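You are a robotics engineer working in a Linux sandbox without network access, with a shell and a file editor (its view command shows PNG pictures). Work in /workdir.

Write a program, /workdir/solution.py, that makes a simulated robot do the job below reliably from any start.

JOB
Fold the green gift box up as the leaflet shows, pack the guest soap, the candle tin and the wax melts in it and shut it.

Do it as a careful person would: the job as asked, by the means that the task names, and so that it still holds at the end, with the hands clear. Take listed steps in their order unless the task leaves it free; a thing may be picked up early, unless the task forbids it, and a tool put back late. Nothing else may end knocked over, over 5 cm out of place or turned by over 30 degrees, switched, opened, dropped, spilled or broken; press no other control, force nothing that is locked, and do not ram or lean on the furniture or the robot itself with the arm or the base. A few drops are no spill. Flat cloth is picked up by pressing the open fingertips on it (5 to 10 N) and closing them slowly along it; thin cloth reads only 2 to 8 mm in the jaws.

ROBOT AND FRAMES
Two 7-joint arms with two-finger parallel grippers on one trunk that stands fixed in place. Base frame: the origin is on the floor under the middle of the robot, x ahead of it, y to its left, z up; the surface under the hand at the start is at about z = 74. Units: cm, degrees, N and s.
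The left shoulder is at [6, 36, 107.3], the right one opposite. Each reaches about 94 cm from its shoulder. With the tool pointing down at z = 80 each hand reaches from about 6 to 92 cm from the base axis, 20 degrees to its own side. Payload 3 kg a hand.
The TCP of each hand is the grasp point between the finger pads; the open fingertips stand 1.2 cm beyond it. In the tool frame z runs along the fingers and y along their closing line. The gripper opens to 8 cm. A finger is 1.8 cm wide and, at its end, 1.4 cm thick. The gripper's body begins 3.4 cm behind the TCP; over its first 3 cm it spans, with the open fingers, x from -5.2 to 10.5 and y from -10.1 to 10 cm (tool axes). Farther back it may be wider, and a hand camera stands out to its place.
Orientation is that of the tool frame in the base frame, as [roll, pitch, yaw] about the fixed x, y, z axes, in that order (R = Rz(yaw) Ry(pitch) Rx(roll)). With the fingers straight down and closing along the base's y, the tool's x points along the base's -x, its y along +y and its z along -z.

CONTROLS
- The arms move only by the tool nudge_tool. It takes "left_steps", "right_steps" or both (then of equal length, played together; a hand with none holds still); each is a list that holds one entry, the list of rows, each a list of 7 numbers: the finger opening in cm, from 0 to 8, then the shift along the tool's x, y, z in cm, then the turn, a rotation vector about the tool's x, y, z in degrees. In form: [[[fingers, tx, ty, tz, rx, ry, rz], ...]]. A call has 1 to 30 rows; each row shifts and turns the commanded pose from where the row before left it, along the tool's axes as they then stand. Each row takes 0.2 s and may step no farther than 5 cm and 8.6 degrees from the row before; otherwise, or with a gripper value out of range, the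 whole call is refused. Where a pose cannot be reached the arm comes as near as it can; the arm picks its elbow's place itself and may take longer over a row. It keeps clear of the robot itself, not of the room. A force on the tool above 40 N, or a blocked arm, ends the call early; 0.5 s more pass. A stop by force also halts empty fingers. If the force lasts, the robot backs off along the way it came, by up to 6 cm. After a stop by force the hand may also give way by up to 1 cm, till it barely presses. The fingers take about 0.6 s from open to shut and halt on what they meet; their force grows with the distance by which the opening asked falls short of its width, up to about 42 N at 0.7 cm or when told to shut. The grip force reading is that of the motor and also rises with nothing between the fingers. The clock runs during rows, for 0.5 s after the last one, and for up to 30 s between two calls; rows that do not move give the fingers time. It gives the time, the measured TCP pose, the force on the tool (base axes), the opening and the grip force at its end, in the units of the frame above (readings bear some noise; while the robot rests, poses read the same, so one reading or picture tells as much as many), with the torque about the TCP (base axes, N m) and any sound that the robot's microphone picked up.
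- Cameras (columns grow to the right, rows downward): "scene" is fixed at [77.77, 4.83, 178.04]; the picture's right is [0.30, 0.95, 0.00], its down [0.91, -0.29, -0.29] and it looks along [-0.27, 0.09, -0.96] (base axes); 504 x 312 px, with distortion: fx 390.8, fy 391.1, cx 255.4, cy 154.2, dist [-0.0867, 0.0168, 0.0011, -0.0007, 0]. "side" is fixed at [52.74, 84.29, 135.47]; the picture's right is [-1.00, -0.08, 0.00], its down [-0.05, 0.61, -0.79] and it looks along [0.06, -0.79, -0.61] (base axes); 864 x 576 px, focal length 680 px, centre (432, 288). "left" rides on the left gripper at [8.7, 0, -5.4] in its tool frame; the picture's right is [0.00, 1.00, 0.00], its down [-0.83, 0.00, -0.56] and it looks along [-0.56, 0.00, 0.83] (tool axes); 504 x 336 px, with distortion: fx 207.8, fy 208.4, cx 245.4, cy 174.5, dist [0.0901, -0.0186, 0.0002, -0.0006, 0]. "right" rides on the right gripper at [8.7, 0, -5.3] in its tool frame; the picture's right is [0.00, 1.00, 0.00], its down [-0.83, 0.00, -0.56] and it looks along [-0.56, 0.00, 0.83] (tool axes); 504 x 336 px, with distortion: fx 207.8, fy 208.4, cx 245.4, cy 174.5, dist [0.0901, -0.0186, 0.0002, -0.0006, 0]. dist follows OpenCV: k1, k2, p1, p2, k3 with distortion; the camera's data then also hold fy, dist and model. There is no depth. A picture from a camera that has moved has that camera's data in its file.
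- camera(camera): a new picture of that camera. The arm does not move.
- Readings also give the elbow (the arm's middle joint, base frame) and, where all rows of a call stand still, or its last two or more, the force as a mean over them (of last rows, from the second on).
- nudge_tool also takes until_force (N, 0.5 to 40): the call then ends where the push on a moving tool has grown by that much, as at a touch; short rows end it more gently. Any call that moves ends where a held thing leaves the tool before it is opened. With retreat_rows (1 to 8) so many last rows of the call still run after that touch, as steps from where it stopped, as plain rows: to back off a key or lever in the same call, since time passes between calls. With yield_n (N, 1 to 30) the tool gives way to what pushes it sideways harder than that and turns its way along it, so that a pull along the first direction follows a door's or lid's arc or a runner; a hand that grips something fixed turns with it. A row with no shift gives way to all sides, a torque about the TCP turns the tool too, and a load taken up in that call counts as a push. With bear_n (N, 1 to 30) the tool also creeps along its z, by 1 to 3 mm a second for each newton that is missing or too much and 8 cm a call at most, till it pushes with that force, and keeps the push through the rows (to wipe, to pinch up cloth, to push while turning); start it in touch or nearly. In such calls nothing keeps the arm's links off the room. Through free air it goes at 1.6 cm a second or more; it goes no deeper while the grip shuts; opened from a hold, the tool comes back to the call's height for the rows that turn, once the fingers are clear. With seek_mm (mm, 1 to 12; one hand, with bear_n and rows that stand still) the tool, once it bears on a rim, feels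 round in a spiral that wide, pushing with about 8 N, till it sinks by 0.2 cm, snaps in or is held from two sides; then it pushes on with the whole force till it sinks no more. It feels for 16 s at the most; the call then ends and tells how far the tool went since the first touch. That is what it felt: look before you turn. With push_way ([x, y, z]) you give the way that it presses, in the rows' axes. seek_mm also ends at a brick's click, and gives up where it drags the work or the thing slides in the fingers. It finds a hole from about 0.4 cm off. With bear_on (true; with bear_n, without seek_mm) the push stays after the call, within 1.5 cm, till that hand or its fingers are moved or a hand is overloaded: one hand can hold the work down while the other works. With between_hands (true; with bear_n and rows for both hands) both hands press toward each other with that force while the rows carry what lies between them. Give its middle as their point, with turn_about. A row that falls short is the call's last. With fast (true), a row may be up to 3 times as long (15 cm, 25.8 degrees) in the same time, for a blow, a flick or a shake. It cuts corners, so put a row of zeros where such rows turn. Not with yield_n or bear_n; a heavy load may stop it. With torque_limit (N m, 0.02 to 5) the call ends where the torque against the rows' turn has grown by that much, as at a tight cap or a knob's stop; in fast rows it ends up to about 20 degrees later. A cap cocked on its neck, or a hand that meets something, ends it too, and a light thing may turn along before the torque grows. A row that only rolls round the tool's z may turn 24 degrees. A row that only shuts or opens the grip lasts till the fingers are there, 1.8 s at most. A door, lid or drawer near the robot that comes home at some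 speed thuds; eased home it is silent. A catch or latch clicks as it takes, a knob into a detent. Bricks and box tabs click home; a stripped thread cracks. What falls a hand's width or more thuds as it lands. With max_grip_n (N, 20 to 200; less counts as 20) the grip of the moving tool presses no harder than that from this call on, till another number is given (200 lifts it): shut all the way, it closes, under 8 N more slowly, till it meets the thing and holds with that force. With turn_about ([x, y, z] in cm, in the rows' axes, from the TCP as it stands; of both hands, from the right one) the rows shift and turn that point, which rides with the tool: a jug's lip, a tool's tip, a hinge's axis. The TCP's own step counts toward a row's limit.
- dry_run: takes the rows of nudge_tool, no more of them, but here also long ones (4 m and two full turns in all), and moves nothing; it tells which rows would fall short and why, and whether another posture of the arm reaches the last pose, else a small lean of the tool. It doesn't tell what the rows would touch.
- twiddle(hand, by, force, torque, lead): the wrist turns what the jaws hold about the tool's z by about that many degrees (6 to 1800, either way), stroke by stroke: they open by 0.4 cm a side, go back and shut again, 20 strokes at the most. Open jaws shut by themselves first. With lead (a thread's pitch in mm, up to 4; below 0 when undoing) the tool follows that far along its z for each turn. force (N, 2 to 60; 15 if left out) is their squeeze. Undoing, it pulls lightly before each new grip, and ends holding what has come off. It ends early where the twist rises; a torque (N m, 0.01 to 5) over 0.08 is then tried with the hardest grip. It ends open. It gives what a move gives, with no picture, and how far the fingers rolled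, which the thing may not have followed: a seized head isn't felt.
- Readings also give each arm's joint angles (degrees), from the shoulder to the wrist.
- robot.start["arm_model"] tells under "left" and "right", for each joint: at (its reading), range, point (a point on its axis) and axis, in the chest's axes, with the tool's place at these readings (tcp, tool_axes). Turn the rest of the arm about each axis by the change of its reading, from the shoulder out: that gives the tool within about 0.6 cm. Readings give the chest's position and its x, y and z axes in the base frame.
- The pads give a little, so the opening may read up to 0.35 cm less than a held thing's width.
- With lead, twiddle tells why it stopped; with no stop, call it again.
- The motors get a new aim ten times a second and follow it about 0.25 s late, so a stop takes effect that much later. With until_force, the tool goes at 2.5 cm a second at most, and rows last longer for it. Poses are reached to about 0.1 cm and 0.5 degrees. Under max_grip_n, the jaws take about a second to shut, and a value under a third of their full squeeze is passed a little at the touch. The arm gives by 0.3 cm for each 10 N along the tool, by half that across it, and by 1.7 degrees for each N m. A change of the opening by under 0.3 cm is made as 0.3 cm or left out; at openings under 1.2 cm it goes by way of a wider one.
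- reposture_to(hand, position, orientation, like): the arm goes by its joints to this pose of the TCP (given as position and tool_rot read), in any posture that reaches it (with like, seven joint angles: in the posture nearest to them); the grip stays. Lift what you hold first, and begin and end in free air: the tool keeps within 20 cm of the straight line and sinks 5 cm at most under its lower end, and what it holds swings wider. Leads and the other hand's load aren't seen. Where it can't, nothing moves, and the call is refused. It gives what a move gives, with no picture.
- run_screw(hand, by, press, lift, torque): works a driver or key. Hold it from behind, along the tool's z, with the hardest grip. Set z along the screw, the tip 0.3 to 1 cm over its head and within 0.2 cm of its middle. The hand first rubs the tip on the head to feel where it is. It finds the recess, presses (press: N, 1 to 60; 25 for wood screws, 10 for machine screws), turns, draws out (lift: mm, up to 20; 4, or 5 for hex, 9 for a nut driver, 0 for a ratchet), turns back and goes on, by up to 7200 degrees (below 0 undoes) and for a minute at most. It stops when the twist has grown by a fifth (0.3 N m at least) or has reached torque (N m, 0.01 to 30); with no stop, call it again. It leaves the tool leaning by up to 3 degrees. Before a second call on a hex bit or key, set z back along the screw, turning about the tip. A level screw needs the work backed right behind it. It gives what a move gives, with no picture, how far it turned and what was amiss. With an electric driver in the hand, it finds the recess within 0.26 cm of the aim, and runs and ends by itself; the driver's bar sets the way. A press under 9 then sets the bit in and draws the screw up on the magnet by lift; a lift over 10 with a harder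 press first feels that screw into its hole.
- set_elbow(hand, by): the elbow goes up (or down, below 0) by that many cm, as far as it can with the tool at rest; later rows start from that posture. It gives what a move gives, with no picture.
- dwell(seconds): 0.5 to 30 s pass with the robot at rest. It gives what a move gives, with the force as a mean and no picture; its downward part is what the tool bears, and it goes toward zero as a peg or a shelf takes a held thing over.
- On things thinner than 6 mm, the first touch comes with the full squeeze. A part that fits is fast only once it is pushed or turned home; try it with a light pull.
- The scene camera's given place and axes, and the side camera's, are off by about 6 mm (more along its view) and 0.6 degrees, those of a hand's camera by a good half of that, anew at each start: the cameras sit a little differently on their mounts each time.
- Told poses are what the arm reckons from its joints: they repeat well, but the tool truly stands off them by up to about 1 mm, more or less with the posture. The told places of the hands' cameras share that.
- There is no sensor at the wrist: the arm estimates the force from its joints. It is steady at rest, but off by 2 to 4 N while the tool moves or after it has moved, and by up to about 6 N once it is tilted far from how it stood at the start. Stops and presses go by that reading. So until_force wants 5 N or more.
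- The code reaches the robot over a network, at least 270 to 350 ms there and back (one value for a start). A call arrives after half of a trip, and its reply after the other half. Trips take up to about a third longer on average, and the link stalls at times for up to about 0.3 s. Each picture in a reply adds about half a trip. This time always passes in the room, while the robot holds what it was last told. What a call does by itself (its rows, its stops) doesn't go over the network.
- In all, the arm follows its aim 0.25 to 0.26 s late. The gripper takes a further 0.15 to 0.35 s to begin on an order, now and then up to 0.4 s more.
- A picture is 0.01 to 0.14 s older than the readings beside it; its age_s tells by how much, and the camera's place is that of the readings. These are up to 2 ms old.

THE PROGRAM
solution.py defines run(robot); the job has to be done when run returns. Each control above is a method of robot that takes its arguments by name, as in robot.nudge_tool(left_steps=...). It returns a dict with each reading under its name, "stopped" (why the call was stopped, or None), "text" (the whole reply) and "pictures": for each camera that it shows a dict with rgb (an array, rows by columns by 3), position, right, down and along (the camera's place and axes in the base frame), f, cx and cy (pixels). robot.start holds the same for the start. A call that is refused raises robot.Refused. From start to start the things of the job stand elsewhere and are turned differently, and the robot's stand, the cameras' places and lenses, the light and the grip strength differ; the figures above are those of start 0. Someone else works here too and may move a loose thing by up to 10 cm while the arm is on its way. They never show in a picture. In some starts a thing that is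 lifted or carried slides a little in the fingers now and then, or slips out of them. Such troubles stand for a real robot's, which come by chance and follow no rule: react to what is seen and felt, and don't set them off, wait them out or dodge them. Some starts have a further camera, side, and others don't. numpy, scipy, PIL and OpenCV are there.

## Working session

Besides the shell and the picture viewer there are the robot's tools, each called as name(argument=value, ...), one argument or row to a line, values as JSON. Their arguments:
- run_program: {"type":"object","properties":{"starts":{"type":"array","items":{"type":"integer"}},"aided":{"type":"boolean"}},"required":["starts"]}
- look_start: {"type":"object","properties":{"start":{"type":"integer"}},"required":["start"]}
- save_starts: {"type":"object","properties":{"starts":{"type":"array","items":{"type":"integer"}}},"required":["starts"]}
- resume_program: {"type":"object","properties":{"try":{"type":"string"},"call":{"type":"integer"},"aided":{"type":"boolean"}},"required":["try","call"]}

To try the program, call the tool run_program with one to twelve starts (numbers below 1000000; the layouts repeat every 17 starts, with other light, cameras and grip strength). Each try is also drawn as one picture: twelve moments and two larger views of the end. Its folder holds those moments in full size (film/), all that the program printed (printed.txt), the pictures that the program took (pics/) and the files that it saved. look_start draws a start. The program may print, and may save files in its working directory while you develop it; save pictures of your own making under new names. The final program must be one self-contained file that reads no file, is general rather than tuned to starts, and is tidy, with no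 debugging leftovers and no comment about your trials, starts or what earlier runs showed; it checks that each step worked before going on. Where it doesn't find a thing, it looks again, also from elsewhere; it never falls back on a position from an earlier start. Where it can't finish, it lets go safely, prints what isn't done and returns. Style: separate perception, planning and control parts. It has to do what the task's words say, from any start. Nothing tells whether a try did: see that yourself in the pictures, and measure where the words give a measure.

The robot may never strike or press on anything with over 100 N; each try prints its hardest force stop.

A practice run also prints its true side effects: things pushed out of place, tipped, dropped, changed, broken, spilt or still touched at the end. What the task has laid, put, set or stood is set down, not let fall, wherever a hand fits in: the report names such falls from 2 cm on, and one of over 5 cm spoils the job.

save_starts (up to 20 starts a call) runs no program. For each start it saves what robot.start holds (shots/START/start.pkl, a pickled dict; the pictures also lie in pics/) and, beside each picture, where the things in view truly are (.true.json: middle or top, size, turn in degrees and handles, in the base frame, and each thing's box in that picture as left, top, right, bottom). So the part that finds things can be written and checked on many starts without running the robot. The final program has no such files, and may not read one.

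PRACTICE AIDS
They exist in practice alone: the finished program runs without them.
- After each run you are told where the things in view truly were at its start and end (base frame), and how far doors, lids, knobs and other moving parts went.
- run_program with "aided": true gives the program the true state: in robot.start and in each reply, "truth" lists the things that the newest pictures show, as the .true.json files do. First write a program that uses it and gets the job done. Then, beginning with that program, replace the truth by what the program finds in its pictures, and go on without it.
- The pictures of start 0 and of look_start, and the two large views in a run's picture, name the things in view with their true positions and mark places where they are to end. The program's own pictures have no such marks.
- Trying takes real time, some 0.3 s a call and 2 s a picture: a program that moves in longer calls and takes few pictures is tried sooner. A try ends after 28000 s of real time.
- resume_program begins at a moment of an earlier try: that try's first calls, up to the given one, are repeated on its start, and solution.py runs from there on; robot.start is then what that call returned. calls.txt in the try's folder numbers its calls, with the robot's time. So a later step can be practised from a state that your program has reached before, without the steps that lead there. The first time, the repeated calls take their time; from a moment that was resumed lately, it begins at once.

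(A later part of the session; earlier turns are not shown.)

```bash
cd /workdir && ls && ls src dev && wc -l src/* && cat build.sh final.sh fr.sh lock.sh
```

```text
__pycache__
al.sh
baseline_solution.py
brief.sh
build.sh
dev
final.sh
fr.sh
geo0.py
grid.py
last.sh
lock.sh
ortho.py
pics
q.sh
runs
shots
show.sh
solution.py
src
src_bak1
src_bak2
src_bak3
start0
sum.sh
tabs.sh
v
dev:
P.py
S.py
base.py
chroma.py
clear.py
comp.py
e1.py
e10.py
e11.py
e12.py
e13.py
e14.py
e15.py
e16.py
e17.py
e2.py
e3.py
e4.py
e5.py
e6.py
e7.py
e8.py
e9.py
ed.py
guard.py
guard2.py
iksim.py
itemmos.py
kin.py
kinsim.py
lay.pkl
lay.py
leaf.py
lint.py
load.py
mos.py
orth17.py
pack.py
sk.py
t_box.py
t_col.py
t_ear.py
t_ear2.py
t_ear3.py
t_false.py
t_items.py
t_lay.py
t_near.py
t_place.py
t_place2.py
t_plan.py
t_post.py
t_start.py
t_tin.py
t_tw.py
t_wing.py
v_fit.py
v_items.py
v_pic.py
v_shut.py
x_arc.py
x_block.py
x_click.py
x_dry.py
x_dry2.py
x_ear.py
x_front.py
x_lift.py
x_nopack.py
x_roll.py
x_tolock.py

src:
0_head.py
1_perception.py
3_planning.py
4_arms.py
5_skills.py
6_job.py
dev_log.py
dev_run.py
t1.py
   224 src/0_head.py
   321 src/1_perception.py
   217 src/3_planning.py
   227 src/4_arms.py
   601 src/5_skills.py
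   332 src/6_job.py
    83 src/dev_log.py
    59 src/dev_run.py
     9 src/t1.py
  2073 total
# sh build.sh [run:call ...] [extra.py]: dev build, optionally with the states saved at those calls (chosen by the clock)
cd /workdir
cat src/0_head.py src/1_perception.py src/3_planning.py src/4_arms.py src/5_skills.py src/6_job.py src/dev_log.py > solution.py
python3 - "$@" >> solution.py <<'P'
import sys,glob,pickle,re
S={}; extra=''
for a in sys.argv[1:]:
    if a.endswith('.py'): extra+=open(a).read(); continue
    r,n=a.split(':'); d=glob.glob('runs/%s'%r)[0]
    s=pickle.load(open(d+'/state%s.pkl'%n,'rb'))
    s['mounts']={h:m.tolist() for h,m in s['mounts'].items()}; s['cal']=any(s['mounts']['left']); s['edge']=float(s['edge']); s['grips']={h:float(g) for h,g in s['grips'].items()}
    S[int(re.search(r'#%s t=(\d+)'%n,open(d+'/log.txt').read()).group(1))]=s
print('STATES=%r'%S); print(extra)
P
python3 -m py_compile solution.py
# sh final.sh: the final program, without the development lines
cd /workdir
cat src/0_head.py src/1_perception.py src/3_planning.py src/4_arms.py src/5_skills.py src/6_job.py | grep -v '#D$' | sed 's/ as why:$/:/' > solution.py
python3 -m py_compile solution.py && python3 dev/lint.py solution.py
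# sh fr.sh run: the front's steps, very compact
for d in /workdir/runs/$1*; do echo "# $d"; grep -E "${2:-^(arc|front up|over|\(pressed|palm|HEARD|SETB|seated|tabs)}" $d/log.txt | python3 -c "
import sys,re
for l in sys.stdin:
    m=re.search(r' r\[(.*?)\] F\[(.*?)\] g(\S+)',l)
    if not m: print(l.strip()[:30],end=' | '); continue
    n=lambda k:(re.search(r'\b%s=(-?\d+)'%k,l) or [0,'-'])[1]
    p=m[1].split(); F=m[2].replace('.','').split()
    print('%s (%.1f,%.1f) F%s,%s %s/%s/%s'%(l.split(' l[')[0][:14],float(p[1]),float(p[2]),F[1],F[2],n('FW'),n('WT'),n('IW')),end=' | ')
print()" | cut -c1-${3:-1100}; done
# sh lock.sh run: compact view of the lock steps
sed -n '/== lock the front wall/,/== crease the back/p' runs/$1/log.txt | grep -E "${2:-^(over|\(|centred|tabs|seated|HEARD|STOP|==|SEEN)}" | sed -E 's/\. /,/g; s/  +/ /g; s/ l\[[^]]*\] F\[[^]]*\] g[0-9.]+//; s/ ([FN](BE|FE|w|S)|F|L|BW)=-?[0-9]+//g; s/\[ /[/g; s/\.\]/]/g; s/ \]/]/g; s/ \[[0-9.]+, ([0-9.-]+)\] -?[0-9.]+ [0-9]+ #/ y\1 #/' | cut -c1-120
```

```bash
cd /workdir && cat src/5_skills.py
```

```text
# ---------------------------------------------------------------------------------------------
# Control: folding
# ---------------------------------------------------------------------------------------------

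class Flap:
    """A panel on the rim of the blank, with the hand that folds it by its outer finger."""

    def __init__(self, arms, box, name, hand, hinge, outward, camera, width, lean=0.0, gain=1.0, binding=20):
        self.arms, self.hand, self.width, self.lean, self.gain = arms, hand, width, lean, gain
        self.angle, self.standing = box[name], box[name] > 55
        self.binding = binding  # N cm that the crease resists with when it is folded right over
        self.hinge = box.point([*hinge, 0])
        self.outward, self.camera = box.way(outward), box.way(camera)
        self.outer = np.sign(np.cross(DOWN, self.camera) @ self.outward)
        self.corner = HALF_FINGER if lean else 0.0
        self.straddle = width + 1.2

    def pad(self, grip):
        """The lower edge of the outer finger's pad, in the tool frame."""
        return np.array([self.corner, self.outer * grip / 2, TIP])

    def pose(self, out, up, roll=0.0, grip=OPEN, inward=0.0, down=0.0, hold=0.0):
        """The aim for the pad's edge, measured from the hinge, as it pushes inward and down and
        the inner finger holds the blank down."""
        R = turn(np.cross(self.outward, UP), roll) @ tool_axes(
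            DOWN * cos(self.lean) - self.camera * sin(self.lean), self.camera)
        pad = self.pad(grip)
        inner = [self.corner, -self.outer * (grip / 2 + 1.15), TIP]
        finger_give = inward / 60 if grip < OPEN else 0.0
        at = self.hinge + self.outward * (out - finger_give) + UP * up
        loads = [(pad, self.outward * inward + UP * down), (inner, UP * hold)]
        return self.arms.loaded(self.hand, Pose(at - R @ pad, R, grip), loads)

    def thrust(self, angle):
        """The force that the hand bears along the panel."""
        angle *= self.gain
        return self.arms.force(self.hand) @ (self.outward * cos(angle) + UP * sin(angle))

    def scooped(self, angle, thrust):
        """The pad wedged against the panel's cut edge, carrying it up by friction."""
        angle *= self.gain
        slant = angle - math.degrees(math.asin(min(1.9 * angle, 25) / self.width / thrust))
        up = 0.18 + self.width * sin(angle) - CARD / 2 * cos(angle)
        roll = math.degrees(math.asin((up - 0.33) / 9.15))
        out = self.width * cos(angle) + CARD / 2 * sin(angle)
        return self.pose(out, up, roll, OPEN, thrust * cos(slant), thrust * sin(slant), 5)

    def bent(self, angle, pushing=True, clear=0.0):
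        """The pad pushing the panel, once it stands off the table, to an angle."""
        moment = np.interp(angle, [20, 60, 138, 143], [24, 18, 18, self.binding]) if pushing else 0.0
        if angle <= 90:
            out = self.width * cos(angle) + CARD / 2 * sin(angle) + clear
            up = CARD / 2 + self.width * sin(angle) - CARD / 2 * cos(angle) - 0.9
            roll = np.interp(angle, [25, 70], [-3, 0])
            return self.pose(out, up, roll, self.straddle, moment / self.width / sin(angle), 2 * pushing)
        reach = self.width - 0.9
        out = reach * cos(angle) + CARD / 2 * sin(angle)
        up = CARD / 2 + reach * sin(angle) - CARD / 2 * cos(angle)
        return self.pose(out, up, 0, self.straddle, moment / reach * sin(angle), -moment / reach * cos(angle))

    def start(self):
        """The angle at which the pad takes the panel up for bending."""
        return min(self.angle, 85) if self.standing else 18

    def beside(self):
        """How far out from the hinge the pad comes down clear of the panel."""
        return self.width * cos(self.start()) + 2.5 if self.standing else self.width + 1


def facing_flaps(arms, box, panel, hinge, width, binding, middle):
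    """Two panels across the blank from each other, for hands that work back to back."""
    return [Flap(arms, box, name, hand, (side * hinge, middle + 2.3 * side), side * U, side * V, width, 24, 1, binding)
            for name, (hand, side) in zip(both(panel), HANDS.items())]


def wings(arms, box, middle=WING_MIDDLE):
    return facing_flaps(arms, box, 'wing', WING_HINGE, WING, 20, middle)


def sides(arms, box):
    return facing_flaps(arms, box, 'side', SIDE_HINGE, WALL, 55, -2)


def back_to_back(arms, box, v, z, twists=None):
    """Bring the hands over the blank, their jaws across it and their wrists leaning apart."""
    arms.move({hand: [arms.aim[hand]._replace(R=box.R @ crosswise(hand, 24))] for hand in HANDS})
    arms.stand({hand: [box.pose((8 * side, v + 7 * side, z), crosswise(hand, 24), OPEN)]
                for hand, side in HANDS.items()}, twists)


def over_wings(arms, box):
    back_to_back(arms, box, WING_MIDDLE, 15)
    return wings(arms, box)


def over_sides(arms, box):
    back_to_back(arms, box, -2, 15, {'left': 60, 'right': 5})
    return sides(arms, box)


def lid_flap(arms, box, u=0):
    return Flap(arms, box, 'flap', 'left', (u, FLAP_HINGE), V, -U, FLAP)


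def ends(arms, box):
    return [lid_flap(arms, box), Flap(arms, box, 'inner wall', 'right', (0, -14.1), -V, -U, 5.0, gain=1.2)]


def scoop(arms, flaps, thrust):
    """Break the creases of two opposite panels that lie flat, by squeezing their cut edges."""

    def together(way, **options):
        arms.move({flap.hand: way(flap) for flap in flaps}, **options)

    together(lambda f: [f.pose(f.width + 0.85, 9, -4), f.pose(f.width + 0.85, 3, -4)])
    arms.settle()
    together(lambda f: [f.pose(f.width + 0.85, 0.8, -4)], step=1)
    together(lambda f: [f.pose(f.width + 0.85, -0.1, -4, down=3)], step=0.3)
    for flap in flaps:
        flap.hinge[2] += np.clip(arms.where(flap.hand, flap.pad(OPEN))[2] - 0.05 - flap.hinge[2], -0.2, 0.3)
    log('table', [f.hinge[2] for f in flaps])  #D
    together(lambda f: [f.pose(f.width + 0.85, 0.03, -4, down=4), f.pose(f.width, 0.03, -4, down=4),
                        f.pose(f.width, 0.03, -4, inward=8, down=4)], step=0.3)
    together(lambda f: [f.pose(f.width, 0.03, -1.7, OPEN, 8, 3, 3), f.pose(f.width, 0.03, -1.7, OPEN, thrust, 2, 6)],
             step=0.3, swing=1)
    asked = thrust + np.clip(thrust - np.mean([f.thrust(0) for f in flaps]), -4, 8)
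    together(lambda f: [f.pose(f.width, 0.03, -1.7, OPEN, asked, 2, 6)])
    log('squeezed %.1f' % asked)  #D
    for angle in range(6, 43, 6):
        together(lambda f: [f.scooped(angle - 3, asked), f.scooped(angle, asked)])
        felt = [f.thrust(angle) for f in flaps]
        log('scoop %d %.1f %.1f %.1f' % (angle, asked, *felt))  #D
        if min(felt) < 10 and angle <= 30:
            raise Setback('a finger slid off the edge of its panel')
        asked = np.clip(asked + 0.5 * (thrust - np.mean(felt) - angle / 30), thrust - 8, thrust + 9)
    together(lambda f: [f.pose(f.width + 0.85, f.width * sin(42 * f.gain), 12), f.pose(f.width + 0.85, 8)], step=0.8)
    log('scooped')  #D


def come_over(arms, flaps):
    arms.reach({f.hand: [f.pose(f.beside(), up, 0, f.straddle) for up in (9, 6 if f.standing else 3)] for f in flaps})


def straddle(arms, flaps):
    """Put each hand's outer finger against the cut edge of its panel, scooped or standing."""
    arms.move({f.hand: [f.bent(f.start(), False, clear=2.3 if f.standing else 1), f.bent(f.start(), False)]
               for f in flaps}, step=0.7)


def bend(arms, flap, angle):
    """Fold a straddled panel over to an angle, and come back with it."""
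    arms.move({flap.hand: [flap.bent(a) for a in [*np.arange(flap.start(), angle - 2, 5), angle]]}, step=1)
    log('bent')  #D
    if angle > 140:
        wanted = flap.bent(angle, pushing=False)
        short = np.clip(arms.pose(flap.hand).p[2] - wanted.p[2], 0, 0.4)
        arms.move({flap.hand: [shifted(arms.aim[flap.hand], 1.3 * short * DOWN)] * 2}, step=0.2)
        log('short %.2f' % short)  #D
    arms.move({flap.hand: [flap.bent(a, False) for a in [*np.arange(angle, 92, -8), 90]]}, step=1)
    flap.standing = True


def bend_pair(arms, flaps, angle, enough):
    """Fold two opposite panels in turn; the idle hand keeps the blank from sliding."""
    straddle(arms, flaps)
    for flap, idle in zip(flaps, flaps[::-1]):
        if flap.angle < enough:
            if idle.standing:
                arms.move({idle.hand: [idle.pose(CARD / 2, idle.width - 3.6, 0, idle.straddle)]}, step=0.7)
            bend(arms, flap, angle)
    arms.move({f.hand: [f.pose(3, f.width - 1.5, 0, f.straddle)] for f in flaps}, step=1)
    log('released')  #D


def fold_sides(arms, box, angle, enough):
    flaps = over_sides(arms, box)
    come_over(arms, flaps)
    bend_pair(arms, flaps, angle, enough)
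    arms.move({f.hand: [f.pose(3, 10, 0, f.straddle)] for f in flaps}, step=1)


def hold_down(arms, box, hand, v, force):
    """Pin the blank to the table with the open fingers."""
    arms.reach({hand: [box.pose((0, v, z), lengthwise(), OPEN) for z in (10, 2.3)]})
    if not arms.touch(hand, 3):
        raise Setback('the %s hand did not meet the blank' % hand)
    arms.bear(hand, force, keep=True)


def fold_ear(arms, box, hand, side):
    """Swing an ear round into the box and squeeze it against its side wall."""
    end, wide = HANDS[hand], 6.5

    def pad(inward, beyond, grip=wide, z=3.5):
        at = (side * (SIDE_HINGE - inward + grip / 2), end * (EAR_HINGE + beyond), z + 0.34)
        return box.pose(at, crosswise(hand, 22), grip, (-HALF_FINGER, 0, TIP))

    def swung(angle, reach=4.4):
        lag = np.interp(angle, [60, 110], [1.3, 0])
        return pad(reach * sin(angle) - CARD / 2 * cos(angle) - lag, reach * cos(angle) + CARD / 2 * sin(angle))

    arms.reach({hand: [pad(-4.6, 4.2, 1.5, z) for z in (7.3, 6.2)]})
    arms.move({hand: [pad(-4.6, 4.2, 1.5)] * 2 + [swung(a) for a in range(10, 121, 10)] + [pad(3.3, -4)]}, step=1)
    arms.move({hand: [pad(1.05, -4, 1.2)] * 4}, step=0.4)
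    log('ear squeezed')  #D
    arms.move({hand: [pad(3.6, -4)] * 3 + [swung(a) for a in (120, 100, 80, 65)]}, step=1)
    arms.lift(6, hand)


def fold_ears(arms, box, hand, ear, enough):
    """Turn a pair of ears in with one hand while the other, its elbow out of the way, pins the blank."""
    ready = {hand: [box.pose((0, 18 * HANDS[hand], 16), crosswise(hand, 10), OPEN)]}
    if box.locked:
        arms.stand(ready)
        hold_front(arms, box)
    else:
        other, v = ('right', -13.5) if hand == 'left' else ('left', 12.5)
        arms.stand({**ready, other: [box.pose((0, v, 16), lengthwise(), OPEN)]}, {other: 15})
        hold_down(arms, box, other, v, 15)
    for name in ('near', 'far'):
        if box[name + ' ' + ear] < enough:
            fold_ear(arms, box, hand, SIDES[name])


def raise_front(arms, box):
    """With the floor pinned, lift the front panels by their scooped end to crease the front wall. The finger
    keeps them nearly straight, for an inner wall that is bent far now takes all of the roll-over later."""

    def outer_pad(v, z, lean):
        return box.pose((0, v, z), lengthwise(lean), 6.0, (0, -3, TIP))

    hold_down(arms, box, 'left', 9, 20)
    arms.reach({'right': [outer_pad(-20, 9, 14), outer_pad(-20, 2.5, 14)]})
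    arms.move({'right': [outer_pad(*w) for w in (
        (-20, 0.6, 14), (-18.6, 0.6, 14), (-18.2, 1.9, 20), (-17.3, 3.4, 28), (-15.8, 4.7, 34),
        (-13.6, 5.7, 34), (-11.3, 6.6, 30), (-8.7, 7.2, 24))]}, step=0.5)
    log('front up')  #D
    arms.move({'right': [outer_pad(-15, 7.5, 22), outer_pad(-18, 12, 12)]}, step=1)


def press_back_ears(arms, box):
    """Pin the box by the tops of its back ears, which also draws both sides upright."""

    def tips(z, grip):
        return box.pose((0, 8.6, z), crosswise('left', 12), grip)

    arms.stand({'left': [box.pose((0, 14, 18), crosswise('left'), OPEN)]})
    arms.reach({'left': [tips(11, OPEN), tips(6.8, OPEN)]})
    arms.move({'left': [tips(5.5, OPEN), tips(5.2, 7.5), tips(4.9, 7.0)]}, step=0.3)
    for grip in (7.0, 6.2, 5.4):
        arms.bear('left', 15, grip, keep=True)
        log('ears pressed')  #D


def front_jaws(box, z, grip, v=-8.3):
    """The right hand's jaws astride the finished front wall."""
    return box.pose((0, v, z), lengthwise(), grip)


def roll_front(arms, box):
    """Push the front wall up and roll the inner wall over the ears and down behind it. The finger
    first presses close to the wall's top, so that both creases of the roll-over take their share,
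    and rises as it closes, so that the tabs do not dig into the floor."""

    def pad(side, v, z, lean, grip):
        return box.pose((0, v, z), lengthwise(lean), grip, (0, side * grip / 2, TIP))

    inner, outer = partial(pad, 1), partial(pad, -1)
    if box['inner wall'] < 40:
        arms.reach({'right': [inner(-17, 12, 20, 5.3), inner(-17.5, 6.8, 20, 5.3)]})
        arms.move({'right': [inner(-9.5, 6.8, 20, 5.3), inner(-7.2, 6.6, 20, 5.3)]}, step=0.6)
        log('over')  #D
        arms.move({'right': [inner(-6.9, z, 20, 5.3) for z in (5.3, 4.4, 4.4)]}, step=0.25)
    else:
        arms.reach({'right': [outer(-14, 10, 20, OPEN), outer(-14, 3.7, 20, OPEN)]})
        arms.move({'right': [outer(-9.2, 3.7, 20, OPEN)] + [outer(-9.3, 3.7, 20, 3.0)] * 4}, step=0.5)
    log('(pressed')  #D
    for place in ((-6.6, 4.1, 10, 3.4), (-6.2, 3.9, 0, 2.8), (-5.4, 3, 0, 3.5), (-5.4, 1.1, 0, 3.5),
                  (-6.4, 1.3, 0, 2.4), (-7.2, 1.6, 0, 1.6)):
        arms.move({'right': [inner(*place)] * 2}, step=0.4)
        log(str(place))  #D


def click_tabs(arms, box):
    """Shut the jaws on the front wall, which brings its tabs over their slots; then bear on it with
    the palm while the jaws slacken and only guide it."""
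    level = box.local(arms.where('right'))[1]
    arms.move({'right': [front_jaws(box, 1.6, 1.6, level)] + [front_jaws(box, 1.8, 0.0, level)] * 4}, step=0.4)
    log('centred')  #D
    arms.grip('right', 1.25)
    arms.move({'right': [front_jaws(box, 0.7, 1.25, level)]}, step=0.12, until_force=8)
    log('palm')  #D
    for force in (18, 24, 30, 30):
        for push, grip in [(5, 1.25), (5, 0.0)] + [(force, 0.0), (force, 1.25)] * 2:
            if arms.clicks < TABS:
                arms.bear('right', push, grip)
                log('tabs %d %.1f' % (push, grip))  #D
    for grip in (1.25, 1.6):
        arms.bear('right', 30, grip)
        log('seated')  #D
    arms.grip('right', OPEN)


def lock_front(arms, box):
    """Stand the front wall up, roll it over the ears and click its two tabs home."""
    if box['front wall'] < 80:
        arms.clicks = 0
    press_back_ears(arms, box)
    roll_front(arms, box)
    arms.lift(8, 'left')
    click_tabs(arms, box)


def before_lid(box, v, z, edge):
    """The upper (-1) or lower (1) edge of the right fingertips, which come from the box's front."""
    return box.pose((0, v, z), crosswise('right', 38), OPEN, (edge * HALF_FINGER, 0, TIP))


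def hold_front(arms, box):
    """Pin the box with the ends of the right fingers, which lean out of the lid's way, on the front wall's edge."""
    arms.stand({'right': [before_lid(box, -14, 15, 1)]})
    arms.reach({'right': [before_lid(box, -8.5, 8, 0)]})
    arms.move({'right': [before_lid(box, -8.5, 6.5, 0)]}, step=0.7)
    if not arms.touch('right', 1.8):
        raise Setback('the right hand did not meet the front wall')
    arms.bear('right', 20, keep=True)
    log('front held')  #D


def on_flap(box, reach, rise, fold, grip, aside=0.0):
    """The left fingertips astride the flap, some way from its hinge, given the lid's rise and the flap's fold."""

    def way(angle):
        return np.array([0, cos(angle), sin(angle)])

    at = END_HINGE * V + CARD / 2 * UP + (WALL + LID) * way(rise) + reach * way(rise + fold)
    return box.pose(at + 2 * U, lengthwise(rise + fold - 90), grip, (0, aside, TIP))


def pinch_flap(arms, box, reach):
    """Take the flap in the left jaws, first tipping it up between them if the lid lies on the table;
    returns the lid's rise and the flap's fold."""
    angles = (box['back wall'], box['flap']) if box['back wall'] > 6 else (0, 76)
    if angles[0]:
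        arms.reach({'left': [on_flap(box, out, *angles, OPEN) for out in (9, reach)]}, step=1)
        log('at flap')  #D
        shutting = [on_flap(box, reach, *angles, grip) for grip in (5, 2)]
    else:
        flap = lid_flap(arms, box, 2)
        come_over(arms, [flap])
        straddle(arms, [flap])
        arms.move({'left': [flap.bent(angle) for angle in np.linspace(flap.start(), 78, 13)]}, step=1)
        log('flap tipped')  #D
        shutting = [on_flap(box, reach, *angles, grip, (grip - CARD) / 2) for grip in (5.3, 4.3, 3.3, 2.3, 1.3)]
    arms.move({'left': [pose for pose in shutting for _ in range(2)]}, step=1)
    log('flap between')  #D
    arms.move({'left': [on_flap(box, reach, *angles, 0.0)] * 4})
    log('flap pinched')  #D
    return angles


def lead_lid(arms, box, reach, *stages):
    """With the box pinned, lead the lid by its flap through stages of rise and fold; then let go."""
    hold_front(arms, box)
    for start, end in zip((pinch_flap(arms, box, reach), *stages), stages):
        arms.move({'left': [on_flap(box, reach, *angles, 0.0) for angles in np.linspace(start, end, 15)]}, step=1.5)
        log('led %s %.2f' % (end, arms.width('left')))  #D
        if arms.width('left') < CARD / 2:
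            raise Setback('the flap is not in the jaws')
    arms.move({'left': [on_flap(box, out, *stages[-1], 5.0) for out in (reach, reach, reach, 9)]})
    log('lid let go')  #D


def raise_back(arms, box):
    """Stand the back wall up by the lid. It springs back part of the way."""
    lead_lid(arms, box, 0.6, (50, 35), (92, -4), (30, 22))


def fold_wings(arms, box, angle, enough):
    """Fold the lid's wings in against the table. The right hand leads the springy lid down and up again."""
    far, near = wings(arms, box, 25.3)
    radius = box.local(near.hinge)[1] - END_HINGE

    def arc(out, up):
        low = near.pose(out, up, 0, near.straddle)
        return [shifted(low, radius * box.way((0, cos(rise) - 1, sin(rise)))) for rise in range(0, 56, 5)]

    *down, top = arc(near.beside(), 0.5)
    back_to_back(arms, box, 24, 25)
    arms.reach({'right': [shifted(top, 6 * UP), top]})
    arms.move({'right': down[::-1]}, step=1)
    log('lid down')  #D
    come_over(arms, [far])
    log('over wing')  #D
    bend_pair(arms, [far, near], angle, enough)
    arms.move({'left': [far.pose(3, up, 0, far.straddle) for up in (6, 23)]}, step=2)
    log('left off')  #D
    arms.move({'right': arc(3, WING - 1.5)}, step=1)
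    log('lid up')  #D


def fold_flap(arms, box):
    """Fold the flap in past square."""
    lead_lid(arms, box, 2.4, (22, 120), (28, 60))


def behind_lid(box, v, z):
    return box.pose((0, v, z), crosswise('left', 32), OPEN, (-HALF_FINGER, 0, TIP))


def pushing_lid(box, rise):
    """The left fingertips behind the lid while it rises with the back wall."""
    reach = np.interp(rise, [30, 90], [20, 17.5])
    return behind_lid(box, END_HINGE + reach * cos(rise), CARD / 2 + reach * sin(rise))


def on_lid(angle, reach, off=0.0):
    """A point on the outside of the lid, which stands at an angle to the upright back wall."""
    off += CARD / 2
    return np.array([0, END_HINGE - reach * sin(angle) + off * cos(angle),
                     CARD / 2 + WALL + reach * cos(angle) + off * sin(angle)])


def cradle(box, angle, twist=90):
    """One left fingertip on the lid; as the lid comes down, the other backs up the back wall."""
    span, at = 7.1, on_lid(angle, 6.5 + 2.5 * cos(twist))
    lean = min(32, math.degrees(math.acos((END_HINGE + CARD / 2 - at[1]) / span)))
    at += (on_lid(angle, 0, FINGER * sin(twist)) - on_lid(angle, 0)) * max(0, sin(90 - angle - lean))
    return box.pose(at - U * span / 2 * cos(twist), crosswise('left', lean) @ turn(UP, -twist), span,
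                    (-HALF_FINGER * cos(twist), -span / 2, TIP))


def press_home(arms, box):
    """Press the lid's front edge down; tells whether it went as low as the walls."""
    arms.move({'right': [before_lid(box, -6.5, 5.15, 1)] * 2}, step=0.2, until_force=20)
    home = arms.where('right', (HALF_FINGER, 0, TIP))[2] < TABLE + WALL + 0.9
    log('pressed', home)  #D
    arms.lift(3, 'right')
    return home


def press_again(arms, box):
    """Press home a lid that already has its wings and its flap in the box."""
    arms.stand({'right': [before_lid(box, -10, 14, 1)]})
    arms.reach({'right': [before_lid(box, -6, 11, 1)]})
    return press_home(arms, box)


def shut_lid(arms, box):
    """Swing the lid over with the left hand; the right holds the box, then tucks the flap in."""
    front = partial(before_lid, box)

    def both_fingers(angle, reach):
        return box.pose(on_lid(angle, reach), crosswise('left', 32), 7.1, (-HALF_FINGER, 0, TIP))

    arms.stand({'left': [behind_lid(box, 37, 27)]})
    arms.reach({'left': [behind_lid(box, 37, 9), behind_lid(box, 28, 7)]})
    hold_front(arms, box)
    arms.move({'left': [pushing_lid(box, rise) for rise in range(30, 91, 5)]}, step=1.5)
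    arms.move({'left': [both_fingers(angle, np.interp(angle, [20, 42], [12, 9])) for angle in range(6, 43, 4)]}, step=1)
    log('lid 42')  #D
    arms.move({'left': [cradle(box, 42, twist) for twist in range(6, 91, 6)]}, step=1)
    log('pivoted')  #D
    arms.reach({'right': [front(-9.6, 7.2, 1), front(-14.5, 8.8, -1), front(-14.5, 10.2, -1)]}, step=0.7)
    log('hold off')  #D
    arms.move({'left': [cradle(box, angle) for angle in range(45, 73, 3)]}, step=0.4)
    log('lid 72')  #D
    for v, z in ((-11.5, 10.2), (-10.2, 9.4), (-9.3, 7.9), (-8.2, 7.4), (-7.2, 6.9)):
        arms.move({'right': [front(v, z, -1)]}, step=0.4)
        log('tuck')  #D
    arms.move({'left': [cradle(box, 79)], 'right': [front(-7.45, 6.8, -1)]}, step=0.15)
    log('lid 79')  #D
    arms.move({'right': [front(-12, 7.5, -1)]}, step=1)
    log('off')  #D
    arms.move({'left': [cradle(box, 85)]}, step=0.2, until_force=18)
    log('lid 85')  #D
    arms.move({'right': [front(-12, 10, 1), front(-6.5, 10, 1), front(-6.5, 8.3, 1)]}, step=1.5)
    arms.move({'right': [front(-6.5, 5.6, 1)]}, step=0.25, until_force=12)
    log('lid 90')  #D
    arms.move({'left': [shifted(arms.aim['left'], box.way(way)) for way in (0.6 * V + UP, 2 * V + 8 * UP)]}, step=1)
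    return press_home(arms, box)


# ---------------------------------------------------------------------------------------------
# Control: carrying
# ---------------------------------------------------------------------------------------------

def cross_over(arms, pose):
    """Take the right hand up, and over everything on the table, to above a pose."""
    for start in (arms.aim['right'], pose):
        rise = TABLE + OVER_ALL + TIP - start.p[2]
        if start is pose or rise > 3:
            arms.swing('right', shifted(start, rise * UP))


def drag(arms, box, goal):
    """Slide the blank along the table with the left fingertips, which slip on it, most of all as they turn."""
    aside = Frame(goal.origin[0], min(goal.origin[1], box.origin[1]) - 28, 0)
    cross_over(arms, aside.pose((0, 0, 0), lengthwise(), OPEN))
    v = 9 if box.angles else 6
    hold_down(arms, box, 'left', v, 12)
    start, shift, twist = arms.aim['left'], 1.1 * (goal.point(v * V) - box.point(v * V)), wrapped(goal.yaw - box.yaw)
    twist = np.clip(1.8 * twist + np.clip(twist, -4, 4), -45, 45)
    way = [Pose(start.p + part * shift, turn(UP, part * twist) @ start.R, OPEN) for part in (0.02, 0.06, 1)]
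    arms.move({'left': way}, step=0.8, swing=2, bear_n=12)
    log('dragged')  #D


def shift_box(arms, box, goal):
    """Slide the box along the table by its finished front wall."""
    arms.reach({'right': [front_jaws(box, 12, 3.5), front_jaws(box, 6.5, 3.5)]})
    arms.move({'right': [front_jaws(box, 1.3, 3.5)] + [front_jaws(box, 1.3, 0.0)] * 4}, step=1)
    arms.reach({'right': [front_jaws(goal, 1.3, 0.0)]}, step=0.6, swing=1.5)
    arms.grip('right', 4)
    log('shifted')  #D


def hover(arms, grasp, z):
    """Bring the open right hand over an item, from above everything else if it has far to go."""
    aim, goal = arms.aim['right'], grasp.pose(z, grasp.opening)
    if np.linalg.norm((goal.p - aim.p)[:2]) > 5 or abs(wrist_angle('right', goal.R) - wrist_angle('right', aim.R)) > 20:
        cross_over(arms, goal)
    arms.reach({'right': [goal]}, step=3)


def holds(arms, name):
    return arms.laden() and abs(arms.width('right') - ITEMS[name].width) < 0.6


def pick(arms, grasp, floor):
    """Come down round an item and grip it gently."""
    z = floor + GRASP_HEIGHT
    if arms.move({'right': [grasp.pose(z, grasp.opening)]}, step=0.5, until_force=8):
        raise Setback('the fingers came down on something')
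    arms.move({'right': [grasp.pose(z)] * 7}, max_grip_n=20)
    log('gripped')  #D
    if not holds(arms, grasp.name):
        raise Setback('the %s is not squarely in the jaws' % grasp.name)


def carry(arms, name, route):
    arms.move({'right': route[:1]}, step=1)
    arms.reach({'right': route[1:]}, step=2, swing=6)
    log('carried')  #D
    if not holds(arms, name):
        raise Setback('the %s slipped out of the jaws' % name)


def put(arms, grasp, floor):
    """Lower the held item until it stands, and let it go."""
    z = floor + GRASP_HEIGHT
    arms.move({'right': [grasp.pose(z - 0.4)]}, step=0.3, until_force=6)
    log('down')  #D
    if arms.where('right')[2] > TABLE + z + 1.2:
        raise Setback('the %s came down on something' % grasp.name)
    opening = ITEMS[grasp.name].width + 0.9
    arms.grip('right', opening)
    arms.move({'right': [grasp.pose(OVER_WALLS + 1, opening)]}, step=1.5)


# ---------------------------------------------------------------------------------------------
# Control: standing back
# ---------------------------------------------------------------------------------------------

def let_go(arms):
    """Set down whatever item is held, let go of the card and draw the fingers straight back,
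    last those that pin the box. An arm that has strayed, up in free air, takes up its posture again."""
    if arms.laden():
        with suppress(Setback):
            arms.touch('right', max(0.3, arms.where('right')[2] - TABLE - 0.5))
        with suppress(Setback):
            arms.grip('right', min(OPEN, arms.width('right') + 1))
    else:
        for hand in HANDS:
            with suppress(Setback):
                if 0.15 < arms.width(hand) < 4.2:
                    arms.grip(hand, OPEN)
    for hand in sorted(HANDS, key=lambda hand: arms.force(hand)[2]):
        with suppress(Setback):
            if arms.where(hand)[2] < TABLE + 24:
                arms.move({hand: [shifted(arms.aim[hand], -5 * arms.aim[hand].R[:, 2])]}, step=1.5)
    for hand in HANDS:
        with suppress(Setback):
            if arms.where(hand)[2] > TABLE + 14:
                arms.keep_posture(hand, arms.aim[hand], within=45)


def stand_back(arms, frame, views):
    """Draw the hands up and apart along a frame's v, and then to their places for looking."""
    if frame.local(arms.where('right'))[1] < -24:
        cross_over(arms, views['right'])
    ways = {}
    for hand, view in views.items():
        aim, side = arms.aim[hand], HANDS[hand]
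        _, out, up = frame.local(view.p) - frame.local(aim.p)
        ways[hand] = [shifted(aim, frame.way((0, side * np.clip(side * by, 0, 9), max(0, up)))) for by in (0, out)]
    arms.roam(ways, max_grip_n=200)
    arms.swing('right', views['right'])
    arms.stand({hand: [view] for hand, view in views.items()})
```

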